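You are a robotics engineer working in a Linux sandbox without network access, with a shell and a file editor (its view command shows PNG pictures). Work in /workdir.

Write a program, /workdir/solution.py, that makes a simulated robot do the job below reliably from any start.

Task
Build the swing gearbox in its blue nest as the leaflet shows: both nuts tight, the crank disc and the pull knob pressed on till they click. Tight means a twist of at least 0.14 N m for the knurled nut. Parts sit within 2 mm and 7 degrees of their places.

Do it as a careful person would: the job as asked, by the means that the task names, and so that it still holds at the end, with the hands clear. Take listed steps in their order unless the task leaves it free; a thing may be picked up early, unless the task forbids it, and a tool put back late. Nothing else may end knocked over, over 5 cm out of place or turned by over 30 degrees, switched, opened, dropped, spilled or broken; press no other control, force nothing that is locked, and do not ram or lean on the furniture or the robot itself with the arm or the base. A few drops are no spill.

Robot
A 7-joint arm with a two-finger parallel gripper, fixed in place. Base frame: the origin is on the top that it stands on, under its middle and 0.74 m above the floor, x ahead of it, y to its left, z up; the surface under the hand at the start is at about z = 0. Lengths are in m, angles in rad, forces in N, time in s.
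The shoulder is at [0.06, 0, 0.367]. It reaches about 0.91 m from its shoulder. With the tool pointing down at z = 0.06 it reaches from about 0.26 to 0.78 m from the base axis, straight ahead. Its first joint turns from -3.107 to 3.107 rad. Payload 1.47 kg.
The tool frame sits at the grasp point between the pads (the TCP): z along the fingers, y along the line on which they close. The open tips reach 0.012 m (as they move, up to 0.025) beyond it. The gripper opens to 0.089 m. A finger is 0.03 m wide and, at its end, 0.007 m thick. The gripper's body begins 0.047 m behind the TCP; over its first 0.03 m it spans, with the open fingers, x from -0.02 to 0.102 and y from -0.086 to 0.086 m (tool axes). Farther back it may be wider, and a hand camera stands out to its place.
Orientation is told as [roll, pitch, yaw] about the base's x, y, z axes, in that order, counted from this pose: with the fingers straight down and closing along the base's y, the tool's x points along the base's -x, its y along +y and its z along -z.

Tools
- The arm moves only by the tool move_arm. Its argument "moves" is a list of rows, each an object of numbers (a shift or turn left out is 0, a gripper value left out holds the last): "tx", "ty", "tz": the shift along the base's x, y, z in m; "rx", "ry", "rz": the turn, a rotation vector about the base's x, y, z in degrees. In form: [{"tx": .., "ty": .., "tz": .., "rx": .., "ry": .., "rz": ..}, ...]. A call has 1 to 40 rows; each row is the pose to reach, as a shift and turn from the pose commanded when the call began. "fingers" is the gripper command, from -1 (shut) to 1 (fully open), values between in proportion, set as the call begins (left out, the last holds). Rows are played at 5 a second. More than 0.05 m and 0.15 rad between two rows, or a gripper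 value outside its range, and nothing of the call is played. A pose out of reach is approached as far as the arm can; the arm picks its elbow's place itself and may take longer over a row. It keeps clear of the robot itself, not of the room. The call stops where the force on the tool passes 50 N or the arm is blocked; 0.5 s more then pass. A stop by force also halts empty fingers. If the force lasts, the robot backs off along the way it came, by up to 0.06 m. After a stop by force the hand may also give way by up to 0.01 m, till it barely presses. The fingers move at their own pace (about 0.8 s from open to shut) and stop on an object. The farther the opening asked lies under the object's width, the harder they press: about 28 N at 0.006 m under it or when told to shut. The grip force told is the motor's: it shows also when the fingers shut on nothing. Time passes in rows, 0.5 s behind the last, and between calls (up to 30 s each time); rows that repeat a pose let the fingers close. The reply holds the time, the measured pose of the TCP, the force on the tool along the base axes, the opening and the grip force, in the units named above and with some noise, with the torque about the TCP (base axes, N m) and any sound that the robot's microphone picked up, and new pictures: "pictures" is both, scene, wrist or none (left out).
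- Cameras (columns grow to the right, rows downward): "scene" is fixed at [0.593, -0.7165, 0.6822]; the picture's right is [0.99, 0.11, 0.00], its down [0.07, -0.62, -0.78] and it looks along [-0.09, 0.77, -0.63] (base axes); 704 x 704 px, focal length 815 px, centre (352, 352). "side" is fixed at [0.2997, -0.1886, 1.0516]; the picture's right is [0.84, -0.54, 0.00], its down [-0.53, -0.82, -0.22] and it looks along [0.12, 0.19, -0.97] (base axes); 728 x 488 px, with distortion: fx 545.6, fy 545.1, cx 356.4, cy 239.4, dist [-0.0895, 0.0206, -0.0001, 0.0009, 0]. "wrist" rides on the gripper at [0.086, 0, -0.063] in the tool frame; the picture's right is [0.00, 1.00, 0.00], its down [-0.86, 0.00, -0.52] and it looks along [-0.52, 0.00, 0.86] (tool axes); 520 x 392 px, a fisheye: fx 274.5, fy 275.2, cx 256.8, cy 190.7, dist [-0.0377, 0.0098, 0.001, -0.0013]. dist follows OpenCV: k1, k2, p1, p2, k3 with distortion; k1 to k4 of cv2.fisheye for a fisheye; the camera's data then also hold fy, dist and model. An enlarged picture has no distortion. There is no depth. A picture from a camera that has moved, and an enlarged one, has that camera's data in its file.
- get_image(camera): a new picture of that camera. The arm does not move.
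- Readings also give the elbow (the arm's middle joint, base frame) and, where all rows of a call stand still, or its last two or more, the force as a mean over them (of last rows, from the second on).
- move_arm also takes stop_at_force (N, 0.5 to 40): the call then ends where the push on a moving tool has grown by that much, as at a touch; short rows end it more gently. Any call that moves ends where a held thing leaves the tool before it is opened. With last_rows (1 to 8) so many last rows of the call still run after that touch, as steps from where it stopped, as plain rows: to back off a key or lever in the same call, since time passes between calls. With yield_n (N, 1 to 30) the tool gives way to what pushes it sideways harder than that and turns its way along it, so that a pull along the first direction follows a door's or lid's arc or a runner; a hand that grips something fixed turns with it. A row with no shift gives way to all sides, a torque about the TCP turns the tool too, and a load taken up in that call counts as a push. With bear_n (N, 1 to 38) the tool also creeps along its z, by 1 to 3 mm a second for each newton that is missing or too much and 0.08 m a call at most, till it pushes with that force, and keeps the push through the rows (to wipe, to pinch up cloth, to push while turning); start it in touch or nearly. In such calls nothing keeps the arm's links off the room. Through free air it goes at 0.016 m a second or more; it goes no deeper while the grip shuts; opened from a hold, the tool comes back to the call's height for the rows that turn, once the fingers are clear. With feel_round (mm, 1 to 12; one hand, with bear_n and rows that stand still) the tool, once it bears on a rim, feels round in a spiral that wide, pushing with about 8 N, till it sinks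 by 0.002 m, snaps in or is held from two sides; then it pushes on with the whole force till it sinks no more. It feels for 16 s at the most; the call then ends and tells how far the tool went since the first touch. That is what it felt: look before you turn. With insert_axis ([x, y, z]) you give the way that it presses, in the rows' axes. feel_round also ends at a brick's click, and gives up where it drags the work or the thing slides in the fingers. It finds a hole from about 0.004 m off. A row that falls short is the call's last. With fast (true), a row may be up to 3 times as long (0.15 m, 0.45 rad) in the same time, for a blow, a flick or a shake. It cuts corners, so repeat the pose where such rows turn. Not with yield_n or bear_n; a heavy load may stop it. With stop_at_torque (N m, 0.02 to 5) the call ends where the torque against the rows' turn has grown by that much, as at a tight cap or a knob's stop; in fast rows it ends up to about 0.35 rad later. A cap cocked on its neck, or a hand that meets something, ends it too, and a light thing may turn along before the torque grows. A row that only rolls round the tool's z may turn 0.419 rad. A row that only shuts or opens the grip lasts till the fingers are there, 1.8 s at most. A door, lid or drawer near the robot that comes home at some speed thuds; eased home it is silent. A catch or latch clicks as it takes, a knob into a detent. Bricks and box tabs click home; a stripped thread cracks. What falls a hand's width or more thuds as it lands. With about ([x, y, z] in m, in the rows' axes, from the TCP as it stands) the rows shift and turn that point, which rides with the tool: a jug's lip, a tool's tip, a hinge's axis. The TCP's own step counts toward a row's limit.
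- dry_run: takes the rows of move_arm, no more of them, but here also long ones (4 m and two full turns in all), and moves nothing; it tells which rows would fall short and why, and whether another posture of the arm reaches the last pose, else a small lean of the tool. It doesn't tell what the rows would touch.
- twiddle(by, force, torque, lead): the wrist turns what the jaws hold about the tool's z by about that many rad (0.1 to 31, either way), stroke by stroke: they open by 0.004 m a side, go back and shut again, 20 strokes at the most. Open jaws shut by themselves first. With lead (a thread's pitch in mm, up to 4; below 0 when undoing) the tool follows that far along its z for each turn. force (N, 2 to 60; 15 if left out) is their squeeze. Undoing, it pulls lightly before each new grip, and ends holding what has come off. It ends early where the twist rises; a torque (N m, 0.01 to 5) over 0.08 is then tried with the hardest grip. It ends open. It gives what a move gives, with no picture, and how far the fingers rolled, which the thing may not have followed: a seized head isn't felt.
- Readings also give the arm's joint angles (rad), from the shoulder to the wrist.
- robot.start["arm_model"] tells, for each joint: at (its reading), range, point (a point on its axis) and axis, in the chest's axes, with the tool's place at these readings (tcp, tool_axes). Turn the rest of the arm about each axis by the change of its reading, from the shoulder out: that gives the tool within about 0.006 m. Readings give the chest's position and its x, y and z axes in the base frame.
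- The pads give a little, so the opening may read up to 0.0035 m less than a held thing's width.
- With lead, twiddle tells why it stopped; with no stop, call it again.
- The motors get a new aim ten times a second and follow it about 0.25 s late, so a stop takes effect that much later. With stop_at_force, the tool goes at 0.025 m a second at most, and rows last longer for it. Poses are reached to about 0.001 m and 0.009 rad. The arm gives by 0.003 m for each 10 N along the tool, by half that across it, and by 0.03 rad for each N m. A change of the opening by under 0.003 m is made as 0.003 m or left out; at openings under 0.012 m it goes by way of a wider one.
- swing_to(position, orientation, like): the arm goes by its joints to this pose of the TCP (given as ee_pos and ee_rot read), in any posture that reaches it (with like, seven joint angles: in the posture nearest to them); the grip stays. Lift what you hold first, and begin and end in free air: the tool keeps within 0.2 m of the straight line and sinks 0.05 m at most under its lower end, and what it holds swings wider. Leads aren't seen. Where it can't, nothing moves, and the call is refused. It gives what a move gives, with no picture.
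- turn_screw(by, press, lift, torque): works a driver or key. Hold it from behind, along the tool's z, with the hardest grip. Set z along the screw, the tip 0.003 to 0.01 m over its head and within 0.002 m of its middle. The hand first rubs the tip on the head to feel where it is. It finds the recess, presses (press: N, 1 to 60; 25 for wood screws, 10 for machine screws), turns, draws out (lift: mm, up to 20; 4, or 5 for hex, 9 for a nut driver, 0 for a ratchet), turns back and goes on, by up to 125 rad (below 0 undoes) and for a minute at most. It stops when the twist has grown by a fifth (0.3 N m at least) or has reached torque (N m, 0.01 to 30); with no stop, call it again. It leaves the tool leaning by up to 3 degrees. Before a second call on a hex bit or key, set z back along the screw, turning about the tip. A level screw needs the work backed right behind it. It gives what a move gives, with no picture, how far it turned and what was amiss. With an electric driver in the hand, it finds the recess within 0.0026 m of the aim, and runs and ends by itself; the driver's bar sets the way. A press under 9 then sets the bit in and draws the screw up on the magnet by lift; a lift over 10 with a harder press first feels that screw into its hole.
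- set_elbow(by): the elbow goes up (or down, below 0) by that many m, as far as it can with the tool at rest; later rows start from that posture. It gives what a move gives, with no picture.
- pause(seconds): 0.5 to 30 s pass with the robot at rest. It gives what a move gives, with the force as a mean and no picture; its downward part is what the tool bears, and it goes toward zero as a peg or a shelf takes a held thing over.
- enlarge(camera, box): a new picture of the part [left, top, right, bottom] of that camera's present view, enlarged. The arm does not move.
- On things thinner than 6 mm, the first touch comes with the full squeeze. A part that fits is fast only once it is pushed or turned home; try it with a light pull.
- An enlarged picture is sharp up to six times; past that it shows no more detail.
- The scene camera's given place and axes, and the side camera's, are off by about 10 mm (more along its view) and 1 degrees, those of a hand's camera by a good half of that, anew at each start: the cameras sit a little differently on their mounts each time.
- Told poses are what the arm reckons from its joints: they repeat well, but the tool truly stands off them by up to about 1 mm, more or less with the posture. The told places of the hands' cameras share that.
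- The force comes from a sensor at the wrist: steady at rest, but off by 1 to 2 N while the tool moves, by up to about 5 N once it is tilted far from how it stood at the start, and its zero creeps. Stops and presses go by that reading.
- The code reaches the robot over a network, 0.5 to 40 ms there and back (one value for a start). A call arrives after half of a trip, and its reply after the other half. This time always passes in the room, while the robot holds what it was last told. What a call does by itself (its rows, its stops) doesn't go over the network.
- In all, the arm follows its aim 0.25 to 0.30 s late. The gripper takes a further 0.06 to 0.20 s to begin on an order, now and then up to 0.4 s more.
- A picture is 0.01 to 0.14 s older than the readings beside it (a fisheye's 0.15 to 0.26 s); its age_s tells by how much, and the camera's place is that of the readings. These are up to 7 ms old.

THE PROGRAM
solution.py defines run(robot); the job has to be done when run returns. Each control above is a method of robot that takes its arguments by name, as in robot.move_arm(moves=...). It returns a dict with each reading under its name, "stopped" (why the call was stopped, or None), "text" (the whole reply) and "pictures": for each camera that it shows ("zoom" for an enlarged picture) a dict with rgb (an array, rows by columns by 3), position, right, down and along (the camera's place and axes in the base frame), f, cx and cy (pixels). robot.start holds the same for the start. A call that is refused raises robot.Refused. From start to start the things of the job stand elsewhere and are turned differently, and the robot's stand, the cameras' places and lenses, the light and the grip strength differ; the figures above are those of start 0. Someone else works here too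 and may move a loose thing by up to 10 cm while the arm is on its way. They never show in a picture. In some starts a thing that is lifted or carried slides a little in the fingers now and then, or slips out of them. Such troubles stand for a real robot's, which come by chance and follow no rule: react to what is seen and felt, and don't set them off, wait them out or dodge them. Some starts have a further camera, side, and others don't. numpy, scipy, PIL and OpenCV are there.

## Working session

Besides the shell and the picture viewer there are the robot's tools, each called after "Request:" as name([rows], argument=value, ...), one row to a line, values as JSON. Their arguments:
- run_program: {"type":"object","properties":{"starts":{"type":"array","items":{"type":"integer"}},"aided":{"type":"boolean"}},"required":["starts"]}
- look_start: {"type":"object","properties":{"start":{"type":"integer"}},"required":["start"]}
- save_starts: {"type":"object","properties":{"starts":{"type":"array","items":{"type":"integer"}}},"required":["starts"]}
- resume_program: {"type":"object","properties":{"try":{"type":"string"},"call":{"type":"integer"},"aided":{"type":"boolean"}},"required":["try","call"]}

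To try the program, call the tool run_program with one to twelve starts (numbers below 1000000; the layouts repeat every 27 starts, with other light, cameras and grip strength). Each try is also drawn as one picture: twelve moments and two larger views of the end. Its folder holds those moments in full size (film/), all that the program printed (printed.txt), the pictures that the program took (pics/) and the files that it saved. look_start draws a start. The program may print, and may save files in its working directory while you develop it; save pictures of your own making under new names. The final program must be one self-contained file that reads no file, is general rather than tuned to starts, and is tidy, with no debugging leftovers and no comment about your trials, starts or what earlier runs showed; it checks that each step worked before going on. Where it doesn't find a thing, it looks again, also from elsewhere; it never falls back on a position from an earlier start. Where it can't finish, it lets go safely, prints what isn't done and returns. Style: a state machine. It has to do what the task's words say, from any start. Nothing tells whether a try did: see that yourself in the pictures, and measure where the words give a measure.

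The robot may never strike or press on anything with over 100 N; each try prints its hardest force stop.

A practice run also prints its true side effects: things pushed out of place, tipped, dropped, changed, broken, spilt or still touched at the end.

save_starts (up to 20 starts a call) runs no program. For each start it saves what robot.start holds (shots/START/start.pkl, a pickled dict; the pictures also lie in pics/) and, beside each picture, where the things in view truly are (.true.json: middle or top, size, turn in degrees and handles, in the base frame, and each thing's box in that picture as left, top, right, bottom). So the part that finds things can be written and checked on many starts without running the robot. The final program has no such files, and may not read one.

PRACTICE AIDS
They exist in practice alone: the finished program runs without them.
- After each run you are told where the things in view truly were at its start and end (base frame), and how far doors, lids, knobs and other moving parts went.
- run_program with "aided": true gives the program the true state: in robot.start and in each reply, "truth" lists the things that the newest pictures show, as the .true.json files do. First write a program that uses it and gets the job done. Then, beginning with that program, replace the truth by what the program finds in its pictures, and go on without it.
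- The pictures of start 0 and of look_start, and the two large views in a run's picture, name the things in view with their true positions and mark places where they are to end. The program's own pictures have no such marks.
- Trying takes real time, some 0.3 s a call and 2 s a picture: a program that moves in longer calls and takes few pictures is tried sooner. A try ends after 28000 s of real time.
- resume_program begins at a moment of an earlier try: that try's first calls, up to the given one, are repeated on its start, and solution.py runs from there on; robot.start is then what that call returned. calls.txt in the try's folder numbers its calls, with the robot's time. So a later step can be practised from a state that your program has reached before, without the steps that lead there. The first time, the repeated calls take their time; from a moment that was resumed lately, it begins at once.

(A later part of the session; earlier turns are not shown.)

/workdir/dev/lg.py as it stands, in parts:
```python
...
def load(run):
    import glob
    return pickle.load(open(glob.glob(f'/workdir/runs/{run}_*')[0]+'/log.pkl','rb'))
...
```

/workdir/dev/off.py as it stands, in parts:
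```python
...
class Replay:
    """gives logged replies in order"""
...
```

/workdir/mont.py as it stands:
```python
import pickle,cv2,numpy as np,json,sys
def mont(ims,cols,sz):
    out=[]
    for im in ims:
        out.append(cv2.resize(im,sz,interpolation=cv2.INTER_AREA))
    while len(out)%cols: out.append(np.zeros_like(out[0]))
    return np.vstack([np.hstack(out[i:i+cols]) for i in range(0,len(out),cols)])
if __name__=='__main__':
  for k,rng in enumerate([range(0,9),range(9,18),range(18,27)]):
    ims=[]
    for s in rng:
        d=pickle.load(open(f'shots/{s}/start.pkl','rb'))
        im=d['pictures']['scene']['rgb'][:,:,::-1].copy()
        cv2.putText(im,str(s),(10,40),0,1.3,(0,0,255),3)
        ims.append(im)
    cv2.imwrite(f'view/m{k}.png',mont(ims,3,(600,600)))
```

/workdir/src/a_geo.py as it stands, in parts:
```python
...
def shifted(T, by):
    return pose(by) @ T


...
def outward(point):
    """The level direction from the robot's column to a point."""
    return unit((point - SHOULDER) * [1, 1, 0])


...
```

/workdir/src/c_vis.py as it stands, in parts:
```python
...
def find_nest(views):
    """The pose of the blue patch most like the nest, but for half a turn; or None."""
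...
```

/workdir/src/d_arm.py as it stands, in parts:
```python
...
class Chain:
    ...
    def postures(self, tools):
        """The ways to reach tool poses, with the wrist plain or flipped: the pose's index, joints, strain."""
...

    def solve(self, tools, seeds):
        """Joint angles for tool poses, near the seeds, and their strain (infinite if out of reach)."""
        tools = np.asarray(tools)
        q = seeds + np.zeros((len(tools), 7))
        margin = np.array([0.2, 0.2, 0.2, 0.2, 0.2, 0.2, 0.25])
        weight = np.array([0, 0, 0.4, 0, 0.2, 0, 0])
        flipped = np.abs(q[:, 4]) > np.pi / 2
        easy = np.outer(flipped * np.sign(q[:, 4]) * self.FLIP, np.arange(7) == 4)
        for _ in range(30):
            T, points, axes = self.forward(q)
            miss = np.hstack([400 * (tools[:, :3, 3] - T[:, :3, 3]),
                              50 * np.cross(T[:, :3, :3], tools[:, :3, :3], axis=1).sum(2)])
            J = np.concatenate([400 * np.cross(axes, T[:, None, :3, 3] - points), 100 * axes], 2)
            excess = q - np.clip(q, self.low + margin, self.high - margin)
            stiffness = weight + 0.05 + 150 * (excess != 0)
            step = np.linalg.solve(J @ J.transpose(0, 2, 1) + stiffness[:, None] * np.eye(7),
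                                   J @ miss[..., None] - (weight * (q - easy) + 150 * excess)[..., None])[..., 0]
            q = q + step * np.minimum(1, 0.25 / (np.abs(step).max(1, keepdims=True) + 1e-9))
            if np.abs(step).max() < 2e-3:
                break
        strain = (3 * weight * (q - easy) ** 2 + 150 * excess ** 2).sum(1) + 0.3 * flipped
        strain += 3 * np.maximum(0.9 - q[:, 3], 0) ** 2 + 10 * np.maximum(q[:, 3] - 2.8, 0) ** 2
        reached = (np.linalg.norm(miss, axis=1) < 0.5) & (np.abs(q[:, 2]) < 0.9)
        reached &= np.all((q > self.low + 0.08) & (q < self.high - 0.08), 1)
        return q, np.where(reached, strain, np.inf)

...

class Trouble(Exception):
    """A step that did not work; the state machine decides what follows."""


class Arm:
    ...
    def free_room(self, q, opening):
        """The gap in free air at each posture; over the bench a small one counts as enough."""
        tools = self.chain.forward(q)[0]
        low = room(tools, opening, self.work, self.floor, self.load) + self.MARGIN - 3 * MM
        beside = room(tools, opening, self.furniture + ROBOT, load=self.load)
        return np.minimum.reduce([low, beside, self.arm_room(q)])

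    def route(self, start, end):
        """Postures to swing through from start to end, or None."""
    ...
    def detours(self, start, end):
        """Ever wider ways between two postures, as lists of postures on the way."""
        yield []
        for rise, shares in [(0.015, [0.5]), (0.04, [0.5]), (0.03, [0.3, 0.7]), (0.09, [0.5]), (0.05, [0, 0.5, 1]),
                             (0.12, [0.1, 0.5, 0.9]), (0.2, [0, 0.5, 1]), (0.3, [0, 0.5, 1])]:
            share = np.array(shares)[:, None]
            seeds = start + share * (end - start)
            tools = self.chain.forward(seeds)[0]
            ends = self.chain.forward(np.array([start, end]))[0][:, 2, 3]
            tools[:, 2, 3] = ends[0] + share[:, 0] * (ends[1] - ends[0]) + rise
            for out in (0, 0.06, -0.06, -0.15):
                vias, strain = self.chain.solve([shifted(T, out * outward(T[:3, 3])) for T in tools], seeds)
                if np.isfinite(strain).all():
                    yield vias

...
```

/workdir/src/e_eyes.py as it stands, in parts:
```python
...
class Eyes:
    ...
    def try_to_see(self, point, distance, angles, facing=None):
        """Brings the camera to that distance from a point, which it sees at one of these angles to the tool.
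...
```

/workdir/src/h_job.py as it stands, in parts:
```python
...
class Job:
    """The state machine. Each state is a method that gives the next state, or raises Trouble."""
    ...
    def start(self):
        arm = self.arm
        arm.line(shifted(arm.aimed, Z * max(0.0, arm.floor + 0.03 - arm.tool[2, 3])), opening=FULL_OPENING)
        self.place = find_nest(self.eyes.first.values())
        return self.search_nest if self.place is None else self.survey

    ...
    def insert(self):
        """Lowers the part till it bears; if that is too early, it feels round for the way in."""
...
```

```bash
cd /workdir && cat dev/wrap.py dev/r3.py dev/r7.py dev/cache.py dev/shots.py; ls -la runs/018_start4 runs/018_start0 runs/015_start58 runs/017_start0; ls shots/4
```

```text
import pickle, time, traceback
np.set_printoptions(precision=3, suppress=True, linewidth=250)
LOG = open('debug.txt', 'w')
def debug(*a):
    print(*a, file=LOG, flush=True)
class Spy:
    def __init__(s, robot):
        s.r = robot; s.start = robot.start; s.Refused = robot.Refused; s.log = [('start', {}, dict(robot.start))]; s.t0 = time.time(); s.truth = robot.start.get('truth', [])
    def __getattr__(s, name):
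        f = getattr(s.r, name)
        def call(**kw):
            try: r = f(**kw)
            except s.Refused as e:
                debug('  REFUSED', name, e); s.log.append((name, kw, {'refused': str(e)})); raise
            s.log.append((name, kw, dict(r)))
            if 'truth' in r and r.get('pictures'): s.truth = r['truth']
            if 'ee_pos' in r:
                k = {a: (round(b, 3) if isinstance(b, float) else b) for a, b in kw.items() if a not in ('moves', 'position', 'orientation', 'like')}
                x = {a: r[a] for a in ('heard', 'mean force', 'fingers rolled', 'strokes') if a in r and name != 'pause'}
                q = ' dq %.2f' % np.abs(np.array(kw['like']) - r['joint angles']).max() if 'like' in kw else ''
                if name != 'pause' or 'heard' in r: debug(f"  #{len(s.log)-1} {name[:5]}{len(kw.get('moves', [])) or ''} {k or ''} t{r['clock']} w{time.time()-s.t0:.0f} c{time.process_time():.0f} p{r['ee_pos']} r{np.round(r['ee_rot'], 2)} F{r['wrist_force']} o{r['opening']} g{r['gripper_force']} {x or ''}", (r['stopped'] or '')[:110], q)
            else: debug(f"  #{len(s.log)-1} {name}")
            return r
        return call
    def save(s): pickle.dump(s.log, open('log.pkl', 'wb'))
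def run(robot):
    spy = Spy(robot)
    job = None
    try:
        job = Job(spy)
        job.run()
    except Exception:
        traceback.print_exc(); debug(traceback.format_exc())
    spy.save()
    if job and job.bench: pickle.dump((job.eyes.trim, job.bench.nest.pose, job.bench.plate, job.arm.furniture[1].pose), open('cal.pkl', 'wb'))
    print('calls', len(spy.log), 'clock', [r['clock'] for _, _, r in spy.log if 'clock' in r][-1], 'wall', round(time.time() - spy.t0), 'cpu', round(time.process_time()))
import warnings; warnings.simplefilter('ignore')
NAME = {WORM_KIND.name: 'steel worm', COVER_KIND.name: 'gearbox cover', CRANK_KIND.name: 'crank gear', IDLER_KIND.name: 'idler gear', WHITE_KIND.name: 'worm gear', NUT_KIND.name: 'knurled nut', KNOB_KIND.name: 'pull knob', DISC_KIND.name: 'crank disc'}
def truth_of(job, near):
    ts = [t for t in job.robot.truth if t['name'] == NAME[job.kind.name]]
    return min(ts, key=lambda t: np.linalg.norm(np.array(t['centre']) - near)) if ts else {'tilt': None, 'centre': None}
def free_spot(job, rnd):
    b = job.bench; spots = b.grid[::10, ::10].reshape(-1, 3); n = apply(inverse(b.nest.pose), spots)
    gaps = np.min([body.distance(spots + 3 * MM * Z) for body in [b, *b.fixtures()]], 0)
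    gaps = np.min([gaps, *[body.distance(spots + 0.07 * Z) - 0.08 for body in b.furniture + ROBOT]], 0)
    r = np.linalg.norm((spots - SHOULDER)[:, :2], axis=1)
    return spots[np.argmax(np.minimum(gaps, 0.05) - 0.3 * np.maximum(np.abs(r - 0.45) - 0.12, 0) - (np.abs(n[:, 0]) > 0.35) - (n[:, 1] < -0.24) + 0.02 * rnd.random(len(r)))] * [1, 1, 0]
class Dropper(Job):
    def grasp(s):
        t = truth_of(s, s.part.middle); s.story.append(f"{t['tilt']}/{s.kind.tilt(s.part.pose) / DEG:.0f}p{s.grip.pitch / DEG:.0f}")
        return super().grasp()
    def carry(s):
        if s.dropped_once: return super().carry()
        arm, rnd = s.arm, s.rnd; s.kind.grips = s.all; s.dropped_once = True
        spot = free_spot(s, rnd); want = rnd.uniform(70, 170); tools, costs = [], []
        for lean in range(30, 111, 10):
            for az in range(-180, 180, 30):
                for h in (0.07, 0.09, 0.11):
                    for sg in (1, -1):
                        d = apply(flat(0, 0, 0, az * DEG), outward(spot)); z = d * np.sin(lean * DEG) - Z * np.cos(lean * DEG); y = sg * unit(np.cross(d, Z)); x = np.cross(y, z)
                        T = frame(x, y, z, spot + h * Z); tools.append(T); costs.append(0.08 * abs(s.kind.tilt(T @ arm.load.pose) / DEG - want) + 40 * h)
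        k = np.argsort(costs)[:200]
        ok = arm.reach_best(np.array(tools)[k], np.array(costs)[k])
        debug('DROP', s.kind.name, ok, round(s.kind.tilt(arm.tool @ arm.load.pose) / DEG), arm.tool[:3, 3])
        arm.load = None; arm.open_to(s.grip.width + 0.03); s.robot.pause(seconds=1.5); s.story.append('drop')
        arm.reach_best([flat(*spot[:2], 0.16) @ sp @ DOWN for sp in SPINS[::4]], np.zeros(9))
        raise Trouble('dropped')
    def aim(s):
        held = s.measure_load(); t = truth_of(s, held.middle)
        print('RESULT', s.kind.name, s.story, 'held', t['tilt'], round(s.kind.tilt(held.pose) / DEG), 'troubles', s.troubles)
        s.put_down(); s.steps.pop(0)
        return s.begin_step
    def give_up(s):
        print('RESULT GAVE UP', s.kind.name, s.story); s.let_go(); s.steps.pop(0); return s.begin_step
    def begin_step(s):
        s.story, s.dropped_once = [], False
        if s.steps:
            s.all = s.kind.grips; s.kind.grips = [g for g in s.all if abs(g.pitch - 45 * DEG) < 0.01] or s.all
        return super().begin_step()
    def recover(s):
        if s.steps: s.kind.grips = s.all
        return super().recover()
def run(robot):
    spy = Spy(robot); job = Dropper(spy); job.rnd = np.random.default_rng(int(abs(robot.start['ee_pos'][1]) * 1e4))
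    job.steps = [STEPS[i] for i in (1, 2, 3, 5, 7, 8)]
    try: job.run()
    except Exception: traceback.print_exc(); debug(traceback.format_exc())
    spy.save(); pickle.dump((job.eyes.trim, job.bench.nest.pose, job.bench.plate, job.arm.furniture[1].pose), open('cal.pkl', 'wb'))
from dev.off import *
import os
KN={'steel worm':WORM_KIND,'crank gear':CRANK_KIND,'idler gear':IDLER_KIND,'worm gear':WHITE_KIND,'gearbox cover':COVER_KIND,'knurled nut':NUT_KIND,'pull knob':KNOB_KIND,'crank disc':DISC_KIND}
def setup(p):
    """job with bench, and views; calibration is cached"""
    f=p+'cal.pkl'
    if not os.path.exists(f):
        j,V=calibrated(p); pickle.dump((j.eyes.trim,j.nest.pose,j.plate.pose,j.arm.furniture[1].pose),open(f,'wb'))
    trim,nest,plate,leaf=pickle.load(open(f,'rb'))
    L=loadp(p); j=Job(Replay(L)); j.eyes.retrim(trim,[j.eyes.lens]); V=views(L,j.eyes)
    j.arm.furniture=[Body(LEAFLET.shape,leaf@LEAFLET.pose),Body(LEAFLET_BACK,leaf),Body(WALLS,nest)]; j.arm.work,j.arm.floor=[Body(WORKSPACE,nest)],Arm.CLUTTER
    j.bench=Bench(nest,plate,j.arm.furniture); j.overview=[V[0],V[2]]; j.L=L
    return j,V
def setup2(p,allviews=True):
    trim,nest,plate,leaf=pickle.load(open(p+'cal.pkl','rb'))
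    L=loadp(p); j=Job(Replay(L)); j.eyes.retrim(trim,[j.eyes.lens])
    j.arm.furniture=[Body(LEAFLET.shape,leaf@LEAFLET.pose),Body(LEAFLET_BACK,leaf),Body(WALLS,nest)]; j.arm.work,j.arm.floor=[Body(WORKSPACE,nest)],Arm.CLUTTER
    j.bench=Bench(nest,plate,j.arm.furniture); j.L=L; j.planner=Planner(j.arm,j.bench)
    def V(i):
        j.arm.read(next(r for n,k,r in L[i::-1] if 'ee_pos' in r)); n,k,r=L[i]
        v=j.eyes.on_hand(View(next(iter(r['pictures'].values())),j.eyes.lens.mat)); v.truth=r.get('truth'); return v
    j.overview=[V(i) for i in [i for i,(n,k,r) in enumerate(L) if n=='get_image'][:2]]
    for v in j.overview: j.bench.note(v)
    return j,V
def R(s): return sorted(glob.glob(f'/workdir/runs/{s}/'))[-1]
# usage: shots.py run call call ...   -> view/s.png
import sys,pickle,glob,cv2,numpy as np
p=glob.glob(f'/workdir/runs/{sys.argv[1]}')[0]
L=pickle.load(open(p+'/log.pkl','rb'))
P={i:next(iter(r['pictures'].values()))['rgb'] for i,(n,k,r) in enumerate(L) if r.get('pictures') and i}
ids=[]
for a in sys.argv[2:]:
    if '-' in a: lo,hi=map(int,a.split('-')); ids+=[i for i in P if lo<=i<=hi]
    else: ids.append(min(P,key=lambda i:abs(i-int(a))))
S=500 if len(ids)<=6 else 380; C=3 if len(ids)<=6 else 4
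ims=[]
for i in ids:
    im=P[i][:,:,::-1]; k=S/max(im.shape[:2]); im=cv2.resize(im,None,fx=k,fy=k,interpolation=cv2.INTER_AREA); t=np.zeros((S,S,3),np.uint8); t[:im.shape[0],:im.shape[1]]=im[:S,:S]
    cv2.putText(t,str(i),(5,22),0,0.7,(0,0,255),2); ims.append(t)
C=min(C,len(ims))
while len(ims)%C: ims.append(0*ims[0])
cv2.imwrite('/workdir/view/s.png',np.vstack([np.hstack(ims[i:i+C]) for i in range(0,len(ims),C)])); print(ids)
runs/015_start58:
total 1152
drwxr-xr-x  2 agent agent    4096 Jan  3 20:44 .
drwxr-xr-x 67 agent agent    4096 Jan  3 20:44 ..
-rw-r--r--  1 agent agent     761 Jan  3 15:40 cal.pkl
-rw-r--r--  1 agent agent    5313 Jan  1  1970 calls.txt
-rw-r--r--  1 agent agent   34054 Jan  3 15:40 debug.txt
-rw-r--r--  1 agent agent 1019843 Jan  1  1970 film.png
-rw-r--r--  1 agent agent      61 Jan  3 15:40 printed.txt
-rw-r--r--  1 agent agent   94421 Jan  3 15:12 solution.py

runs/017_start0:
total 26632
drwxr-xr-x  2 agent agent     4096 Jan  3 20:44 .
drwxr-xr-x 67 agent agent     4096 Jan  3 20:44 ..
-rw-r--r--  1 agent agent      761 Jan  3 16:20 cal.pkl
-rw-r--r--  1 agent agent     2909 Jan  1  1970 calls.txt
-rw-r--r--  1 agent agent    17142 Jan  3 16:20 debug.txt
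-rw-r--r--  1 agent agent  1026691 Jan  1  1970 film.png
-rw-r--r--  1 agent agent 26099638 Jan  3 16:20 log.pkl
-rw-r--r--  1 agent agent      580 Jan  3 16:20 marks.pkl
-rw-r--r--  1 agent agent      634 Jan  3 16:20 printed.txt
-rw-r--r--  1 agent agent    97304 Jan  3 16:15 solution.py

runs/018_start0:
total 1252
drwxr-xr-x  2 agent agent    4096 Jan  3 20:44 .
drwxr-xr-x 67 agent agent    4096 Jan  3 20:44 ..
-rw-r--r--  1 agent agent     761 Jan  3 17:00 cal.pkl
-rw-r--r--  1 agent agent    7737 Jan  1  1970 calls.txt
-rw-r--r--  1 agent agent   45976 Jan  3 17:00 debug.txt
-rw-r--r--  1 agent agent 1104312 Jan  1  1970 film.png
-rw-r--r--  1 agent agent     939 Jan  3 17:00 printed.txt
-rw-r--r--  1 agent agent   99107 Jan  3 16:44 solution.py

runs/018_start4:
total 3908
drwxr-xr-x  2 agent agent    4096 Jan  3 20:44 .
drwxr-xr-x 67 agent agent    4096 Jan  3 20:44 ..
-rw-r--r--  1 agent agent      17 Jan  1  1970 calls.txt
-rw-r--r--  1 agent agent     538 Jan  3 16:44 debug.txt
-rw-r--r--  1 agent agent  701504 Jan  1  1970 film.png
-rw-r--r--  1 agent agent 3171647 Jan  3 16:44 log.pkl
-rw-r--r--  1 agent agent     928 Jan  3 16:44 printed.txt
-rw-r--r--  1 agent agent   99107 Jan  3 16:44 solution.py
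pics
start.pkl
```

```bash
cd /workdir && cat runs/018_start4/debug.txt runs/018_start4/printed.txt; cat dev/off.py dev/base.py | head -80; cat dev/t_sv.py; ls -la runs/*/log.pkl | awk '{print $5,$9}'
```

```text
STATE start
  #1 move_1 {'fingers': 1.0} t0.9 w1 c1 p[0.4629, -0.0082, 0.3145] r[0. 0. 0.] F[0.1, 0.1, 0.1] o0.0888 g0.0   
STATE survey
TROUBLE there is no way to a good view
STATE recover
Traceback (most recent call last):
  File "solution.py", line 1889, in run
    try: job.run()
         ~~~~~~~^^
  File "solution.py", line 1414, in run
    state = state()
  File "solution.py", line 1884, in recover
    if s.steps: s.kind.grips = s.all
                               ^^^^^
AttributeError: 'Dropper' object has no attribute 'all'

survey: there is no way to a good view
Traceback (most recent call last):
  File "solution.py", line 1889, in run
    try: job.run()
         ~~~~~~~^^
  File "solution.py", line 1414, in run
    state = state()
  File "solution.py", line 1884, in recover
    if s.steps: s.kind.grips = s.all
                               ^^^^^
AttributeError: 'Dropper' object has no attribute 'all'
Traceback (most recent call last):
  File "solution.py", line 1891, in run
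    spy.save(); pickle.dump((job.eyes.trim, job.bench.nest.pose, job.bench.plate, job.arm.furniture[1].pose), open('cal.pkl', 'wb'))
                                            ^^^^^^^^^^^^^^
AttributeError: 'NoneType' object has no attribute 'nest'
import pickle,time,glob,sys,json
sys.path.insert(0,'/workdir')
for f in sorted(glob.glob('/workdir/src/[a-z]_*.py')): exec(compile(open(f).read(),f,'exec'))
from mont import mont
np.set_printoptions(precision=2,suppress=True,linewidth=170)
def load(run): return pickle.load(open(glob.glob(f'/workdir/runs/{run}*')[0]+'/log.pkl','rb'))
def draw(view,bodies,blockers=(),k=2,txt=None,im=None,col=(255,0,255)):
    if im is None: im=cv2.resize(view.rgb[:,:,::-1],None,fx=k,fy=k,interpolation=cv2.INTER_CUBIC)
    for b in bodies:
        T=inverse(view.eye)@b.pose
        e=Edges(view,b,list(bodies)+list(blockers),[T,T])
        for p in e.pixels: cv2.circle(im,tuple(np.int32((p+0.5)*k*16-8)),int(k*10),col,-1,cv2.LINE_AA,4)
    if txt: cv2.putText(im,txt,(5,14*k),0,0.45*k,(0,0,255),2)
    return im
def tool_of(r): return pose(r[0])@frame(*r[1].T,(0,0,0))
class Refused(Exception): pass
class Replay:
    """gives logged replies in order"""
    Refused=Refused
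    def __init__(s,L,i=0): s.L=L; s.i=i; s.start=L[0][2]
    def __getattr__(s,name):
        def call(**kw):
            s.i+=1
            if s.i>=len(s.L): raise StopIteration
            n,k,r=s.L[s.i]
            assert n==name,(s.i,n,name)
            if 'refused' in r: raise Refused(r['refused'])
            return r
        return call
def runs(pre): return sorted(glob.glob(f'/workdir/runs/{pre}*/'),key=lambda p:(p.split('_start')[0],int(p.split('_start')[1][:-1])))
def loadp(p): return pickle.load(open(p+'log.pkl','rb'))
def pics(L): return [(i,n,next(iter(r['pictures'].values()))) for i,(n,k,r) in enumerate(L) if n in('get_image','enlarge') and 'pictures' in r]
def views(L,eyes):
    V=[]
    for i,(n,k,r) in enumerate(L):
        if 'ee_pos' in r: eyes.arm.read(r)
        if n in('get_image','enlarge') and 'pictures' in r:
            cam=k['camera']; c=next(iter(r['pictures'].values()))
            v=eyes.on_hand(View(c,eyes.lens.mat)) if cam=='wrist' else View(c,eyes.first[cam].mat)
            v.i=i; v.tag=k.get('tag'); v.truth=r.get('truth'); V.append(v)
    return V
def calibrated(p):
    """job after an offline survey, and all its views"""
    L=loadp(p); j=Job(Replay(L)); eyes=j.eyes
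    V=views(L,eyes); wide=[V[0],V[2]]; close=[V[1],V[3],V[4]]
    eyes.trim_by_fingers([eyes.lens,*wide,V[4]]); eyes.retrim(eyes.trim,close); N=[]
    for v in close:
        g=find_nest([v]) if v is not V[4] else N[-1]
        if N and g[:3,0]@N[0][:3,0]<0: g=g@flat(0,0,0,np.pi)
        N.append(fit_body(Body(NEST,g),[v],(4*MM,4*MM,3*MM),(0.6*DEG,0.6*DEG,2*DEG))[0].pose)
    nest=eyes.trim_by_nest(close,N); eyes.retrim(eyes.trim,[v for v in V if hasattr(v,'tool')]+[eyes.lens])
    j.plate=max([fit_body(Body(PLATE,nest@flat(0,0,0,a)),close,(0.7*MM,0.7*MM,0.2*MM),(0,0,0.6*DEG),[Body(NEST,nest)]) for a in(0,np.pi)],key=lambda r:r[1])[0]
    if j.plate.pose[:3,0]@nest[:3,0]<0: nest=nest@flat(0,0,0,np.pi)
    j.nest=Body(NEST,nest); j.fence_off(wide,nest); j.overview=wide
    return j,V
def debug(*a): pass
import numpy as np, cv2, pickle, time
from scipy.spatial.transform import Rotation as Rot
DOWN=np.diag([-1.,1.,-1.])
def wrap(a): return (a+np.pi)%(2*np.pi)-np.pi
def rz(a): return Rot.from_rotvec([0,0,a]).as_matrix()
def ry(a): return Rot.from_rotvec([0,a,0]).as_matrix()
def rx(a): return Rot.from_rotvec([a,0,0]).as_matrix()
def down(yaw): return rz(yaw)@DOWN
def rpy_of(R): return Rot.from_matrix(R@DOWN.T).as_euler('xyz')
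def R_of(rpy): return Rot.from_euler('xyz',rpy).as_matrix()@DOWN
class Kin:
    def __init__(s,start):
        m=start['arm_model']; s.at=np.array(m['at']); s.rng=np.array(m['range'])
        c=np.array(start['chest position'])
        s.pt=np.array(m['point'])+c; s.ax=np.array(m['axis']); s.ax/=np.linalg.norm(s.ax,axis=1)[:,None]
        s.tcp=np.array(m['tcp'])+c; s.R=np.array(m['tool_axes']).T
    def fk(s,q):
        R=np.eye(3); t=np.zeros(3); P=[];A=[]
        for i in range(7):
            P.append(R@s.pt[i]+t); A.append(R@s.ax[i])
            Q=Rot.from_rotvec(s.ax[i]*(q[i]-s.at[i])).as_matrix()
            t=R@(s.pt[i]-Q@s.pt[i])+t; R=R@Q
        return R@s.tcp+t,R@s.R,np.array(P),np.array(A)
    def ik(s,p,R):
from dev.off import *
for p in runs('011'):
    L=loadp(p)[:20]; t=time.time()
    j=Job(Replay(L)); eyes=j.eyes
    V=views(L,eyes); wide=[V[0],V[2]]; close=[V[1],V[3],V[4]]
    eyes.trim_by_fingers([eyes.lens,*wide,V[4]]); eyes.retrim(eyes.trim,close); t0=eyes.trim
    N=[];S=[]
    for v in close:
        g=find_nest([v]) if v is not V[4] else N[-1]
        if N and g[:3,0]@N[0][:3,0]<0: g=g@flat(0,0,0,np.pi)
        b,s=fit_body(Body(NEST,g),[v],(4*MM,4*MM,3*MM),(0.6*DEG,0.6*DEG,2*DEG)); N.append(b.pose); S.append(s)
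    nest=eyes.trim_by_nest(close,N)
    res=[]
    for v in close:
        b,s=fit_body(Body(NEST,nest),[v],(1*MM,1*MM,1*MM),(0.3*DEG,0.3*DEG,0.5*DEG)); res.append(np.r_[(b.pose[:3,3]-nest[:3,3])/MM,turn_between(nest,b.pose)/DEG,s])
    P=[fit_body(Body(PLATE,nest@flat(0,0,0,a)),close,(0.7*MM,0.7*MM,0.2*MM),(0,0,0.6*DEG),[Body(NEST,nest)])[1] for a in(0,np.pi)]
    d=inverse(t0)@eyes.trim
    print(p[-8:-1],np.array(S),'d',d[:3,3]/MM,turn_between(pose(),d)/DEG,'nest',nest[:3,3]/MM,round(yaw_of(nest)/DEG,1),np.array(P)); print(np.array(res))
14833121 runs/005_start3/log.pkl
3790538 runs/006_start3/log.pkl
33726744 runs/008_start23/log.pkl
7662776 runs/010_start13/log.pkl
7663031 runs/010_start2/log.pkl
7665913 runs/010_start5/log.pkl
7668760 runs/010_start8/log.pkl
21591401 runs/011_start30/log.pkl
21589916 runs/011_start33/log.pkl
21591798 runs/011_start34/log.pkl
21602769 runs/011_start35/log.pkl
21593266 runs/011_start37/log.pkl
21589808 runs/011_start40/log.pkl
21589379 runs/011_start41/log.pkl
21591318 runs/011_start42/log.pkl
21591157 runs/011_start43/log.pkl
21590283 runs/011_start45/log.pkl
21590374 runs/011_start48/log.pkl
21601478 runs/011_start52/log.pkl
22283467 runs/013_start64/log.pkl
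6886302 runs/014_start62/log.pkl
6886634 runs/014_start69/log.pkl
101681 runs/016_start62/log.pkl
26099638 runs/017_start0/log.pkl
30563676 runs/017_start1/log.pkl
30356272 runs/017_start12/log.pkl
24469520 runs/017_start14/log.pkl
35338196 runs/017_start22/log.pkl
35288486 runs/017_start26/log.pkl
31235945 runs/017_start3/log.pkl
32270833 runs/017_start5/log.pkl
3171647 runs/018_start4/log.pkl
```

View /workdir/runs/018_start4/film.png

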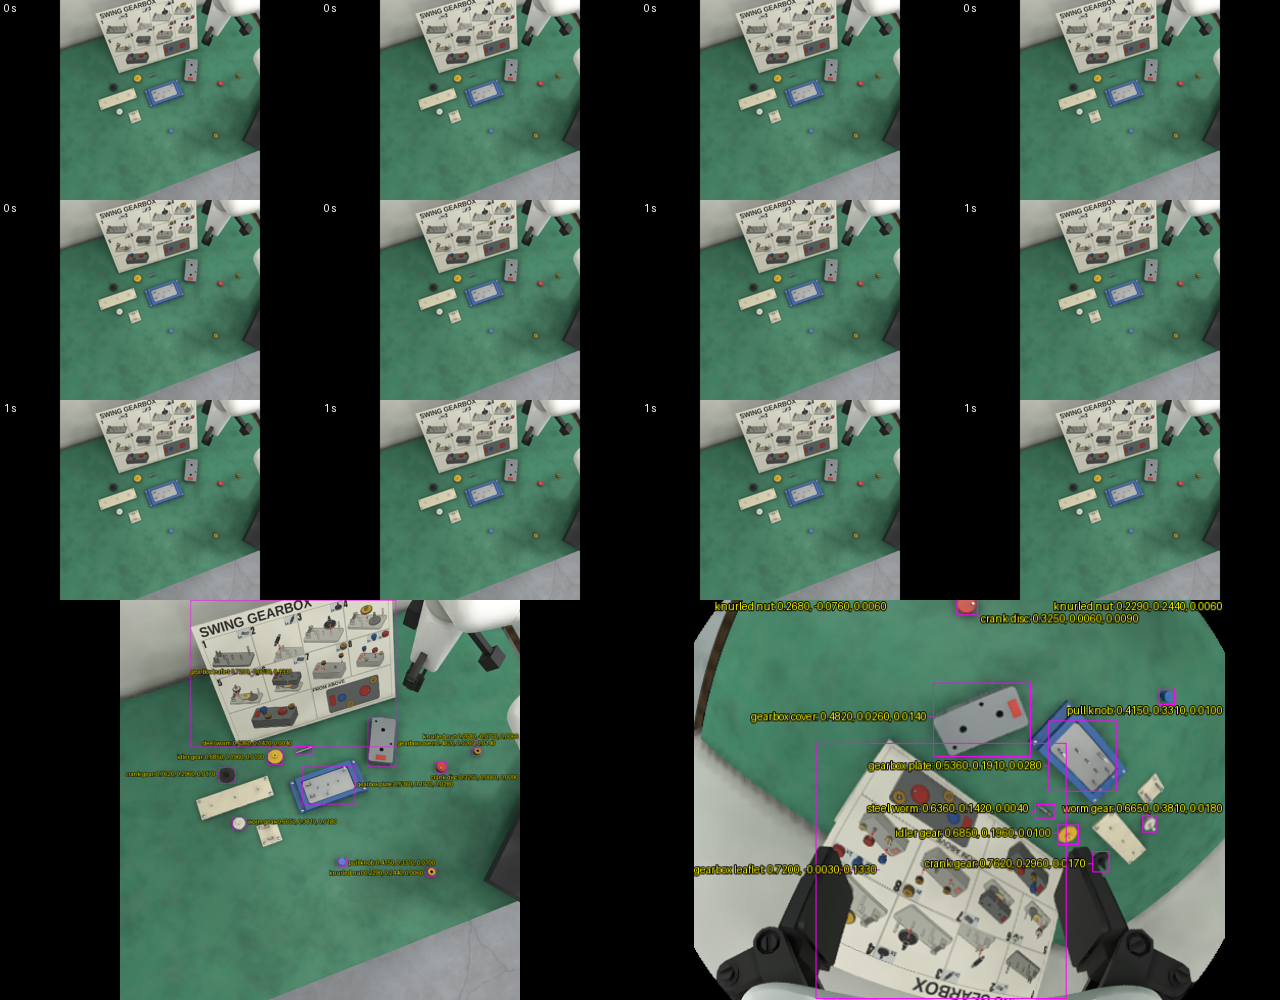

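```bash
cd /workdir && cat > dev/t_first.py <<'E'
from dev.off import *
class Fake:
    """kinematic robot"""
    Refused=Refused
    def __init__(s,start): s.start=start; s.r=dict(start); s.n=0
    def swing_to(s,position,orientation,like):
        s.n+=1; s.r=dict(s.r,ee_pos=position,ee_rot=orientation,stopped=None); s.r['joint angles']=like; return s.r
if __name__=='__main__':
    L=load('018_start4'); j=Job(Replay(L)); print(j.start()); print(j.place)
    arm=j.arm
    orig=arm.reach_best
    def rb(tools,costs):
        tools=np.asarray(tools); index,q,strain=arm.chain.postures(tools); fr=arm.free_room(q,arm.opening)
        print(len(tools),np.isfinite(costs).sum(),len(index),(fr>0.012).sum(), np.sort(tools[:,2,3])[::20])
        return orig(tools,costs)
    arm.reach_best=rb; arm.robot=Fake(L[1][2])
    print(j.eyes.try_to_see(j.place[:3,3],0.39,(10,20),j.place[:3,1]))
    for n,v in j.eyes.first.items(): print(n,find_nest([v]))
E
python -m dev.t_first
```

```text
<bound method Job.survey of <dev.off.Job object at 0x7fcc57e17e00>>
[[ 0.62 -0.78  0.    0.54]
 [ 0.78  0.62  0.    0.19]
 [ 0.    0.    1.    0.  ]
 [ 0.    0.    0.    1.  ]]
216 216 339 129 [0.18 0.23 0.24 0.27 0.28 0.28 0.29 0.3  0.3  0.31 0.32]
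False
scene [[ 0.62 -0.78  0.    0.54]
 [ 0.78  0.62  0.    0.19]
 [ 0.    0.    1.    0.  ]
 [ 0.    0.    0.    1.  ]]
wrist [[ 0.62 -0.78  0.    0.54]
 [ 0.78  0.62  0.    0.19]
 [ 0.    0.    1.    0.  ]
 [ 0.    0.    0.    1.  ]]
side [[ 0.62 -0.78  0.    0.52]
 [ 0.78  0.62  0.    0.18]
 [ 0.    0.    1.    0.  ]
 [ 0.    0.    0.    1.  ]]
```

```bash
cd /workdir && cat >> dev/t_first.py <<'E'
    ot=arm.travel
    def tr(goal,q):
        r=arm.route(arm.q,q); print('from',arm.q,'to',q,goal[:3,3],arm.free_room(np.array([arm.q,q]),arm.opening),None if r is None else len(r))
        return ot(goal,q)
    arm.travel=tr
    print(j.eyes.try_to_see(j.place[:3,3],0.39,(10,20),j.place[:3,1]))
E
python -m dev.t_first | tail -12
```

```text
 [ 0.    0.    1.    0.  ]
 [ 0.    0.    0.    1.  ]]
216 216 339 129 [0.18 0.23 0.24 0.27 0.28 0.28 0.29 0.3  0.3  0.31 0.32]
from [ 1.51  1.07 -1.95  2.21  0.95  1.55  2.35] to [0.4  0.12 0.   1.91 0.   1.11 1.1 ] [0.52 0.2  0.32] [0.03 0.04] None
from [ 1.51  1.07 -1.95  2.21  0.95  1.55  2.35] to [0.29 0.24 0.   1.81 0.   1.09 0.99] [0.57 0.16 0.3 ] [0.03 0.02] None
from [ 1.51  1.07 -1.95  2.21  0.95  1.55  2.35] to [0.4  0.1  0.   1.94 0.   1.1  0.74] [0.52 0.19 0.32] [0.03 0.04] None
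from [ 1.51  1.07 -1.95  2.21  0.95  1.55  2.35] to [0.31 0.28 0.   1.75 0.   1.11 0.66] [0.58 0.17 0.3 ] [0.03 0.02] None
from [ 1.51  1.07 -1.95  2.21  0.95  1.55  2.35] to [0.39 0.69 0.   1.08 0.01 1.64 1.09] [0.6  0.23 0.31] [0.03 0.01] None
from [ 1.51  1.07 -1.95  2.21  0.95  1.55  2.35] to [0.41 0.14 0.   1.89 0.   1.11 1.45] [0.53 0.2  0.32] [0.03 0.04] None
from [ 1.51  1.07 -1.95  2.21  0.95  1.55  2.35] to [0.28 0.2  0.   1.87 0.   1.07 1.33] [0.56 0.15 0.3 ] [0.03 0.02] None
from [ 1.51  1.07 -1.95  2.21  0.95  1.55  2.35] to [0.39 0.66 0.   1.12 0.   1.62 0.74] [0.6  0.22 0.31] [0.03 0.02] None
False
```

```bash
cd /workdir && python - <<'E'
import pickle,glob,numpy as np
np.set_printoptions(precision=2,suppress=True)
for p in sorted(glob.glob('shots/*/start.pkl'),key=lambda p:int(p.split('/')[1])):
    s=pickle.load(open(p,'rb')); print(p.split('/')[1],np.array(s['joint angles']),s['ee_pos'],s['ee_rot'],s['elbow'],list(s['pictures']))
print(s['arm_model']['range'])
E
for f in runs/01[135]_*/debug.txt; do grep -m1 '#1 ' $f | cut -c1-100; done | head -5
```

```text
0 [-0.9  -0.15  0.07  2.26  0.01  1.03  2.31] [0.3437, -0.3062, 0.3064] [0.0, 0.0, 0.0] [0.068, -0.004, 0.6648] ['scene', 'wrist', 'side']
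1 [ 1.44 -0.71 -1.12  2.24 -0.65  1.32 -2.52] [0.4554, 0.0302, 0.3306] [0.0, -0.002, -0.001] [0.0839, -0.1789, 0.6038] ['scene', 'wrist', 'side']
2 [ 0.74 -0.45  0.05  2.63  0.03  0.95 -2.37] [0.2847, 0.2298, 0.2726] [0.0, 0.0, 0.0] [-0.0002, -0.0521, 0.6539] ['scene', 'wrist', 'side']
3 [ 0.61  0.05  0.13  1.93 -0.01  1.16 -2.4 ] [0.4227, 0.3266, 0.3458] [0.0, 0.0, 0.002] [0.111, 0.044, 0.6571] ['scene', 'wrist', 'side']
4 [ 1.51  1.07 -1.95  2.21  0.95  1.54  2.35] [0.4629, -0.0083, 0.3136] [0.0, 0.0, 0.002] [0.1219, 0.245, 0.525] ['scene', 'wrist', 'side']
5 [-0.84 -0.28  0.53  2.36  0.16  1.03  2.73] [0.4336, -0.1073, 0.3042] [0.0, 0.0, 0.0] [0.0537, 0.0459, 0.661] ['scene', 'wrist', 'side']
6 [-1.37  0.62  1.68  2.26 -0.72  1.08 -2.42] [0.4829, 0.0782, 0.2517] [0.0, -0.002, 0.0] [0.1449, -0.1521, 0.6088] ['scene', 'wrist', 'side']
7 [-0.95 -0.11  0.05  2.34  0.01  0.92  2.23] [0.3169, -0.3259, 0.2697] [0.0, 0.0, 0.001] [0.0741, -0.015, 0.664] ['scene', 'wrist', 'side']
8 [-0.76  0.01 -0.02  2.04  0.    1.1   2.36] [0.3957, -0.3308, 0.3253] [0.0, 0.0, 0.002] [0.099, -0.0389, 0.6602] ['scene', 'wrist', 'side']
9 [-0.86 -0.17  0.05  2.16  0.01  1.15  2.33] [0.3542, -0.3044, 0.347] [0.0, 0.0, 0.0] [0.0639, -0.001, 0.6651] ['scene', 'wrist', 'side']
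10 [ 0.58  0.05  0.13  1.94 -0.01  1.16 -2.43] [0.4311, 0.3152, 0.3431] [0.0, 0.0, 0.0] [0.1111, 0.042, 0.6569] ['scene', 'wrist', 'side']
11 [-1.67 -0.34  0.09  2.4   0.04  1.09  1.54] [0.0602, -0.3669, 0.323] [0.0, 0.0, 0.0] [0.0701, 0.0479, 0.6608] ['scene', 'wrist', 'side']
12 [-0.29  0.1  -0.1   2.11  0.01  0.93  2.74] [0.5024, -0.1822, 0.265] [0.0, 0.0, 0.0] [0.1359, -0.028, 0.6539] ['scene', 'wrist', 'side']
13 [-0.85 -0.7   0.09  2.64  0.06  1.21  2.33] [0.2616, -0.1857, 0.3269] [0.006, 0.002, 0.002] [-0.0351, 0.115, 0.6251] ['scene', 'wrist', 'side']
14 [ 1.19 -0.39  0.11  2.4   0.04  1.13 -1.86] [0.1501, 0.3462, 0.3356] [0.0, 0.0, -0.002] [0.0321, -0.0561, 0.6581] ['scene', 'wrist', 'side']
15 [ 0.19  0.11  0.39  2.08 -0.05  0.96 -2.53] [0.4664, 0.2593, 0.2746] [0.0, 0.002, -0.005] [0.1339, 0.0339, 0.6531] ['scene', 'wrist', 'side']
16 [ 1.23 -0.28 -0.68  2.25 -0.2   1.13 -2.49] [0.4181, 0.1897, 0.3337] [0.0, 0.0, 0.001] [0.0769, -0.051, 0.6601] ['scene', 'wrist', 'side']
17 [ 1.08 -0.51 -0.59  2.53 -0.32  1.06 -2.44] [0.3647, 0.142, 0.2952] [0.0, 0.002, 0.0] [0.036, -0.1061, 0.6439] ['scene', 'wrist', 'side']
18 [-0.78 -0.04  0.04  2.25  0.    0.93  2.4 ] [0.3829, -0.2944, 0.2739] [0.0, 0.0, 0.0] [0.0899, -0.026, 0.6618] ['scene', 'wrist', 'side']
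19 [ 1.26  0.12  0.1   2.02 -0.02  1.   -1.77] [0.1618, 0.4828, 0.2854] [0.0, 0.0, 0.002] [0.081, 0.0848, 0.6519] ['scene', 'wrist', 'side']
20 [ 1.41 -0.6  -1.26  2.33 -0.64  1.11 -2.61] [0.4626, 0.0094, 0.275] [0.0, 0.0, 0.0] [0.085, -0.158, 0.618] ['scene', 'wrist', 'side']
21 [ 0.77 -0.2  -0.16  2.21 -0.04  1.13 -2.52] [0.4015, 0.2304, 0.3418] [0.002, -0.002, -0.003] [0.0589, -0.0119, 0.6642] ['scene', 'wrist', 'side']
22 [ 0.71 -0.23  0.01  2.48  0.    0.89 -2.42] [0.3417, 0.2471, 0.2616] [-0.002, 0.002, -0.002] [0.0479, -0.01, 0.6641] ['scene', 'wrist', 'side']
23 [ 1.52 -0.66 -1.2   2.27 -0.65  1.22 -2.48] [0.4596, 0.0544, 0.3051] [0.0, 0.0, 0.0] [0.1002, -0.166, 0.6108] ['scene', 'wrist', 'side']
24 [ 1.09 -0.52 -0.58  2.52 -0.31  1.09 -2.42] [0.3628, 0.1468, 0.3029] [0.0, 0.0, 0.002] [0.0358, -0.1079, 0.643] ['scene', 'wrist', 'side']
25 [-0.91 -0.25  0.09  2.41  0.03  0.98  2.31] [0.3229, -0.2782, 0.2923] [0.0, -0.002, -0.002] [0.0499, 0.02, 0.664] ['scene', 'wrist', 'side']
26 [ 1.54 -0.56 -1.23  2.32 -0.59  1.11 -2.48] [0.4562, 0.0769, 0.2838] [0.0, 0.0, 0.0] [0.105, -0.1418, 0.6252] ['scene', 'wrist', 'side']
27 [ 1.   -0.51 -0.47  2.44 -0.24  1.18 -2.46] [0.3638, 0.1516, 0.3373] [0.0, 0.0, 0.002] [0.0249, -0.0988, 0.6449] ['scene', 'wrist', 'side']
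28 [ 1.05 -0.24 -0.5   2.22 -0.12  1.14 -2.53] [0.4172, 0.2005, 0.3416] [0.002, 0.002, 0.002] [0.07, -0.0341, 0.6632] ['scene', 'wrist', 'side']
29 [ 1.01 -0.23  0.11  2.33  0.03  1.05 -2.04] [0.2324, 0.3559, 0.3138] [0.0, -0.002, 0.0] [0.0463, -0.0111, 0.664] ['scene', 'wrist', 'side']
30 [ 0.86 -0.21  0.12  2.37  0.03  0.98 -2.19] [0.2804, 0.328, 0.2916] [0.0, 0.0, 0.0] [0.049, -0.003, 0.664] ['scene', 'wrist', 'side']
31 [ 0.52  0.06  0.14  1.99 -0.01  1.09 -2.48] [0.444, 0.2966, 0.3192] [0.0, 0.0, 0.0] [0.117, 0.0409, 0.6561] ['scene', 'wrist', 'side']
32 [ 0.43  0.01  0.13  2.08 -0.    1.06 -2.58] [0.4564, 0.2467, 0.3126] [0.0, 0.0, 0.0] [0.106, 0.029, 0.6601] ['scene', 'wrist', 'side']
33 [-1.04 -0.25  0.64  2.28  0.17  1.06  2.64] [0.4394, -0.1453, 0.3158] [0.0, 0.0, 0.0] [0.0718, 0.042, 0.6608] ['scene', 'wrist', 'side']
34 [-0.83 -0.44  0.09  2.47  0.04  1.11  2.37] [0.3135, -0.2273, 0.3263] [0.002, -0.002, 0.0] [0.0109, 0.06, 0.6541] ['scene', 'wrist', 'side']
35 [-0.84 -0.4   0.08  2.41  0.03  1.13  2.36] [0.3177, -0.2425, 0.3338] [0.0, 0.0, -0.002] [0.019, 0.0509, 0.6569] ['scene', 'wrist', 'side']
36 [-1.02 -0.43  0.07  2.62  0.04  0.95  2.17] [0.2522, -0.2636, 0.2722] [0.0, 0.0, 0.0] [0.025, 0.0649, 0.655] ['scene', 'wrist', 'side']
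37 [ 0.17  0.08  0.29  2.08 -0.03  0.99 -2.67] [0.491, 0.2102, 0.2859] [0.0, 0.0, 0.0] [0.1291, 0.0269, 0.6549] ['scene', 'wrist', 'side']
38 [-0.76 -0.18  0.28  2.3   0.06  1.02  2.63] [0.4247, -0.1837, 0.3045] [0.0, 0.0, 0.0] [0.067, 0.013, 0.664] ['scene', 'wrist', 'side']
39 [-1.57 -0.16  0.09  2.18  0.01  1.12  1.66] [0.1022, -0.4221, 0.3379] [0.0, 0.002, 0.002] [0.0649, -0.006, 0.6649] ['scene', 'wrist', 'side']
[[-3.05433, 3.05433], [-2.02458, 2.05949], [-3.05433, 3.05433], [-0.05236, 3.15905], [-3.05433, 3.05433], [-1.65806, 3.10669], [-3.05433, 3.05433]]
  #1 move_1 {'fingers': 1.0} t0.9 w1 c1 p[0.3024, 0.3308, 0.3408] r[0. 0. 0.] F[0.0, -0.1, -0.1] o0.
  #1 move_1 {'fingers': 1.0} t0.9 w1 c1 p[0.2462, 0.3387, 0.3154] r[ 0. -0.  0.] F[0.1, -0.1, -0.1] 
  #1 move_1 {'fingers': 1.0} t0.9 w1 c1 p[0.1918, -0.3655, 0.3364] r[0. 0. 0.] F[0.0, 0.1, 0.0] o0.0
  #1 move_2 {'fingers': 1.0} t1.1 w1 c1 p[0.4558, -0.0811, 0.3149] r[-0. -0. -0.] F[0.1, -0.2, 0.0] 
  #1 move_1 {'fingers': 1.0} t0.9 w1 c1 p[0.4201, -0.1905, 0.3308] r[ 0. -0.  0.] F[-0.2, 0.0, -0.2]
```

```bash
cd /workdir && python - <<'E'
import sys; sys.path.insert(0,'dev'); from sub import sub
sub('d_arm.py',[
('''    def solve(self, tools, seeds):
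        """Joint angles for tool poses, near the seeds, and their strain (infinite if out of reach)."""
''','''    def solve(self, tools, seeds, passing=False):
        """Joint angles for tool poses, near the seeds, and their strain (infinite if out of reach).

        Unless it is only passing through, the arm keeps its elbow up and its wrist easy.
        """
'''),
('weight = np.array([0, 0, 0.4, 0, 0.2, 0, 0])','weight = np.array([0, 0, 0.4, 0, 0.2, 0, 0]) * (not passing)'),
('& (np.abs(q[:, 2]) < 0.9)','& ((np.abs(q[:, 2]) < 0.9) | passing)'),
('''outward(T[:3, 3])) for T in tools], seeds)''','''outward(T[:3, 3])) for T in tools], seeds, PASSING[0])'''),
('class Trouble','PASSING=[True]\nclass Trouble')])
E
cat > dev/t_first2.py <<'E'
from dev.t_first import *
for p in sorted(glob.glob('shots/*/start.pkl'),key=lambda p:int(p.split('/')[1])):
    s=pickle.load(open(p,'rb')); out=[]
    for ps in (False,True):
        PASSING[0]=ps; f=Fake(s); j=Job(f); arm=j.arm; t=time.time()
        up=shifted(arm.tool,Z*max(0,arm.floor+0.03-arm.tool[2,3])); arm.q=arm.chain.solve([up],arm.q,True)[0][0]; arm.tool=arm.aimed=up
        nest=find_nest(j.eyes.first.values()); r=[]
        for side in sorted((nest[:3, 1], -nest[:3, 1]), key=lambda side: side @ arm.tool[:3, 0]):
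            r.append(bool(j.eyes.try_to_see(nest[:3, 3], 0.39, (10, 20), side))); r.append(f.n)
        out.append((r,round(time.time()-t,1)))
    print(p.split('/')[1],round(s['joint angles'][2],1),out)
E
OMP_NUM_THREADS=1 python -m dev.t_first2
```

```text
0 0.1 [([True, 1, True, 2], 0.2), ([True, 1, True, 2], 0.2)]
1 -1.1 [([True, 2, True, 3], 0.2), ([True, 2, True, 3], 0.2)]
2 0.1 [([True, 1, True, 2], 0.2), ([True, 1, True, 2], 0.2)]
3 0.1 [([True, 1, True, 2], 0.2), ([True, 1, True, 2], 0.2)]
4 -2.0 [([False, 0, False, 0], 2.5), ([True, 5, True, 6], 0.2)]
5 0.5 [([True, 1, True, 2], 0.2), ([True, 1, True, 2], 0.2)]
6 1.7 [([True, 6, True, 7], 0.3), ([True, 4, True, 5], 0.2)]
7 0.1 [([True, 1, True, 3], 0.2), ([True, 1, True, 3], 0.2)]
8 -0.0 [([True, 1, True, 3], 0.2), ([True, 1, True, 3], 0.2)]
9 0.1 [([True, 1, True, 2], 0.2), ([True, 1, True, 2], 0.2)]
10 0.1 [([True, 1, True, 2], 0.2), ([True, 1, True, 2], 0.2)]
11 0.1 [([True, 1, True, 2], 0.2), ([True, 1, True, 2], 0.2)]
12 -0.1 [([True, 1, True, 2], 0.2), ([True, 1, True, 2], 0.2)]
13 0.1 [([True, 1, True, 2], 0.2), ([True, 1, True, 2], 0.2)]
14 0.1 [([True, 1, True, 2], 0.2), ([True, 1, True, 2], 0.2)]
15 0.4 [([True, 1, True, 2], 0.2), ([True, 1, True, 2], 0.2)]
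16 -0.7 [([True, 1, True, 2], 0.2), ([True, 1, True, 2], 0.2)]
17 -0.6 [([True, 1, True, 2], 0.2), ([True, 1, True, 2], 0.2)]
18 0.0 [([True, 1, True, 2], 0.2), ([True, 1, True, 2], 0.2)]
19 0.1 [([True, 1, True, 2], 0.2), ([True, 1, True, 2], 0.2)]
20 -1.3 [([True, 2, True, 3], 0.2), ([True, 2, True, 3], 0.2)]
21 -0.2 [([True, 1, True, 2], 0.2), ([True, 1, True, 2], 0.2)]
22 0.0 [([True, 1, True, 2], 0.2), ([True, 1, True, 2], 0.2)]
23 -1.2 [([True, 2, True, 3], 0.2), ([True, 2, True, 3], 0.2)]
24 -0.6 [([True, 1, True, 2], 0.2), ([True, 1, True, 2], 0.2)]
25 0.1 [([True, 1, True, 2], 0.2), ([True, 1, True, 2], 0.2)]
26 -1.2 [([True, 2, True, 3], 0.2), ([True, 2, True, 3], 0.2)]
27 -0.5 [([True, 1, True, 2], 0.2), ([True, 1, True, 2], 0.2)]
28 -0.5 [([True, 1, True, 2], 0.2), ([True, 1, True, 2], 0.2)]
29 0.1 [([True, 1, True, 2], 0.2), ([True, 1, True, 2], 0.2)]
30 0.1 [([True, 1, True, 2], 0.2), ([True, 1, True, 2], 0.2)]
31 0.1 [([True, 1, True, 2], 0.2), ([True, 1, True, 2], 0.2)]
32 0.1 [([True, 1, True, 2], 0.2), ([True, 1, True, 2], 0.2)]
33 0.6 [([True, 1, True, 2], 0.2), ([True, 1, True, 2], 0.2)]
34 0.1 [([True, 1, True, 2], 0.2), ([True, 1, True, 2], 0.2)]
35 0.1 [([True, 1, True, 3], 0.2), ([True, 1, True, 3], 0.2)]
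36 0.1 [([True, 1, True, 2], 0.2), ([True, 1, True, 2], 0.2)]
37 0.3 [([True, 1, True, 2], 0.2), ([True, 1, True, 2], 0.2)]
38 0.3 [([True, 1, True, 2], 0.2), ([True, 1, True, 2], 0.2)]
39 0.1 [([True, 1, True, 2], 0.2), ([True, 1, True, 2], 0.2)]
```

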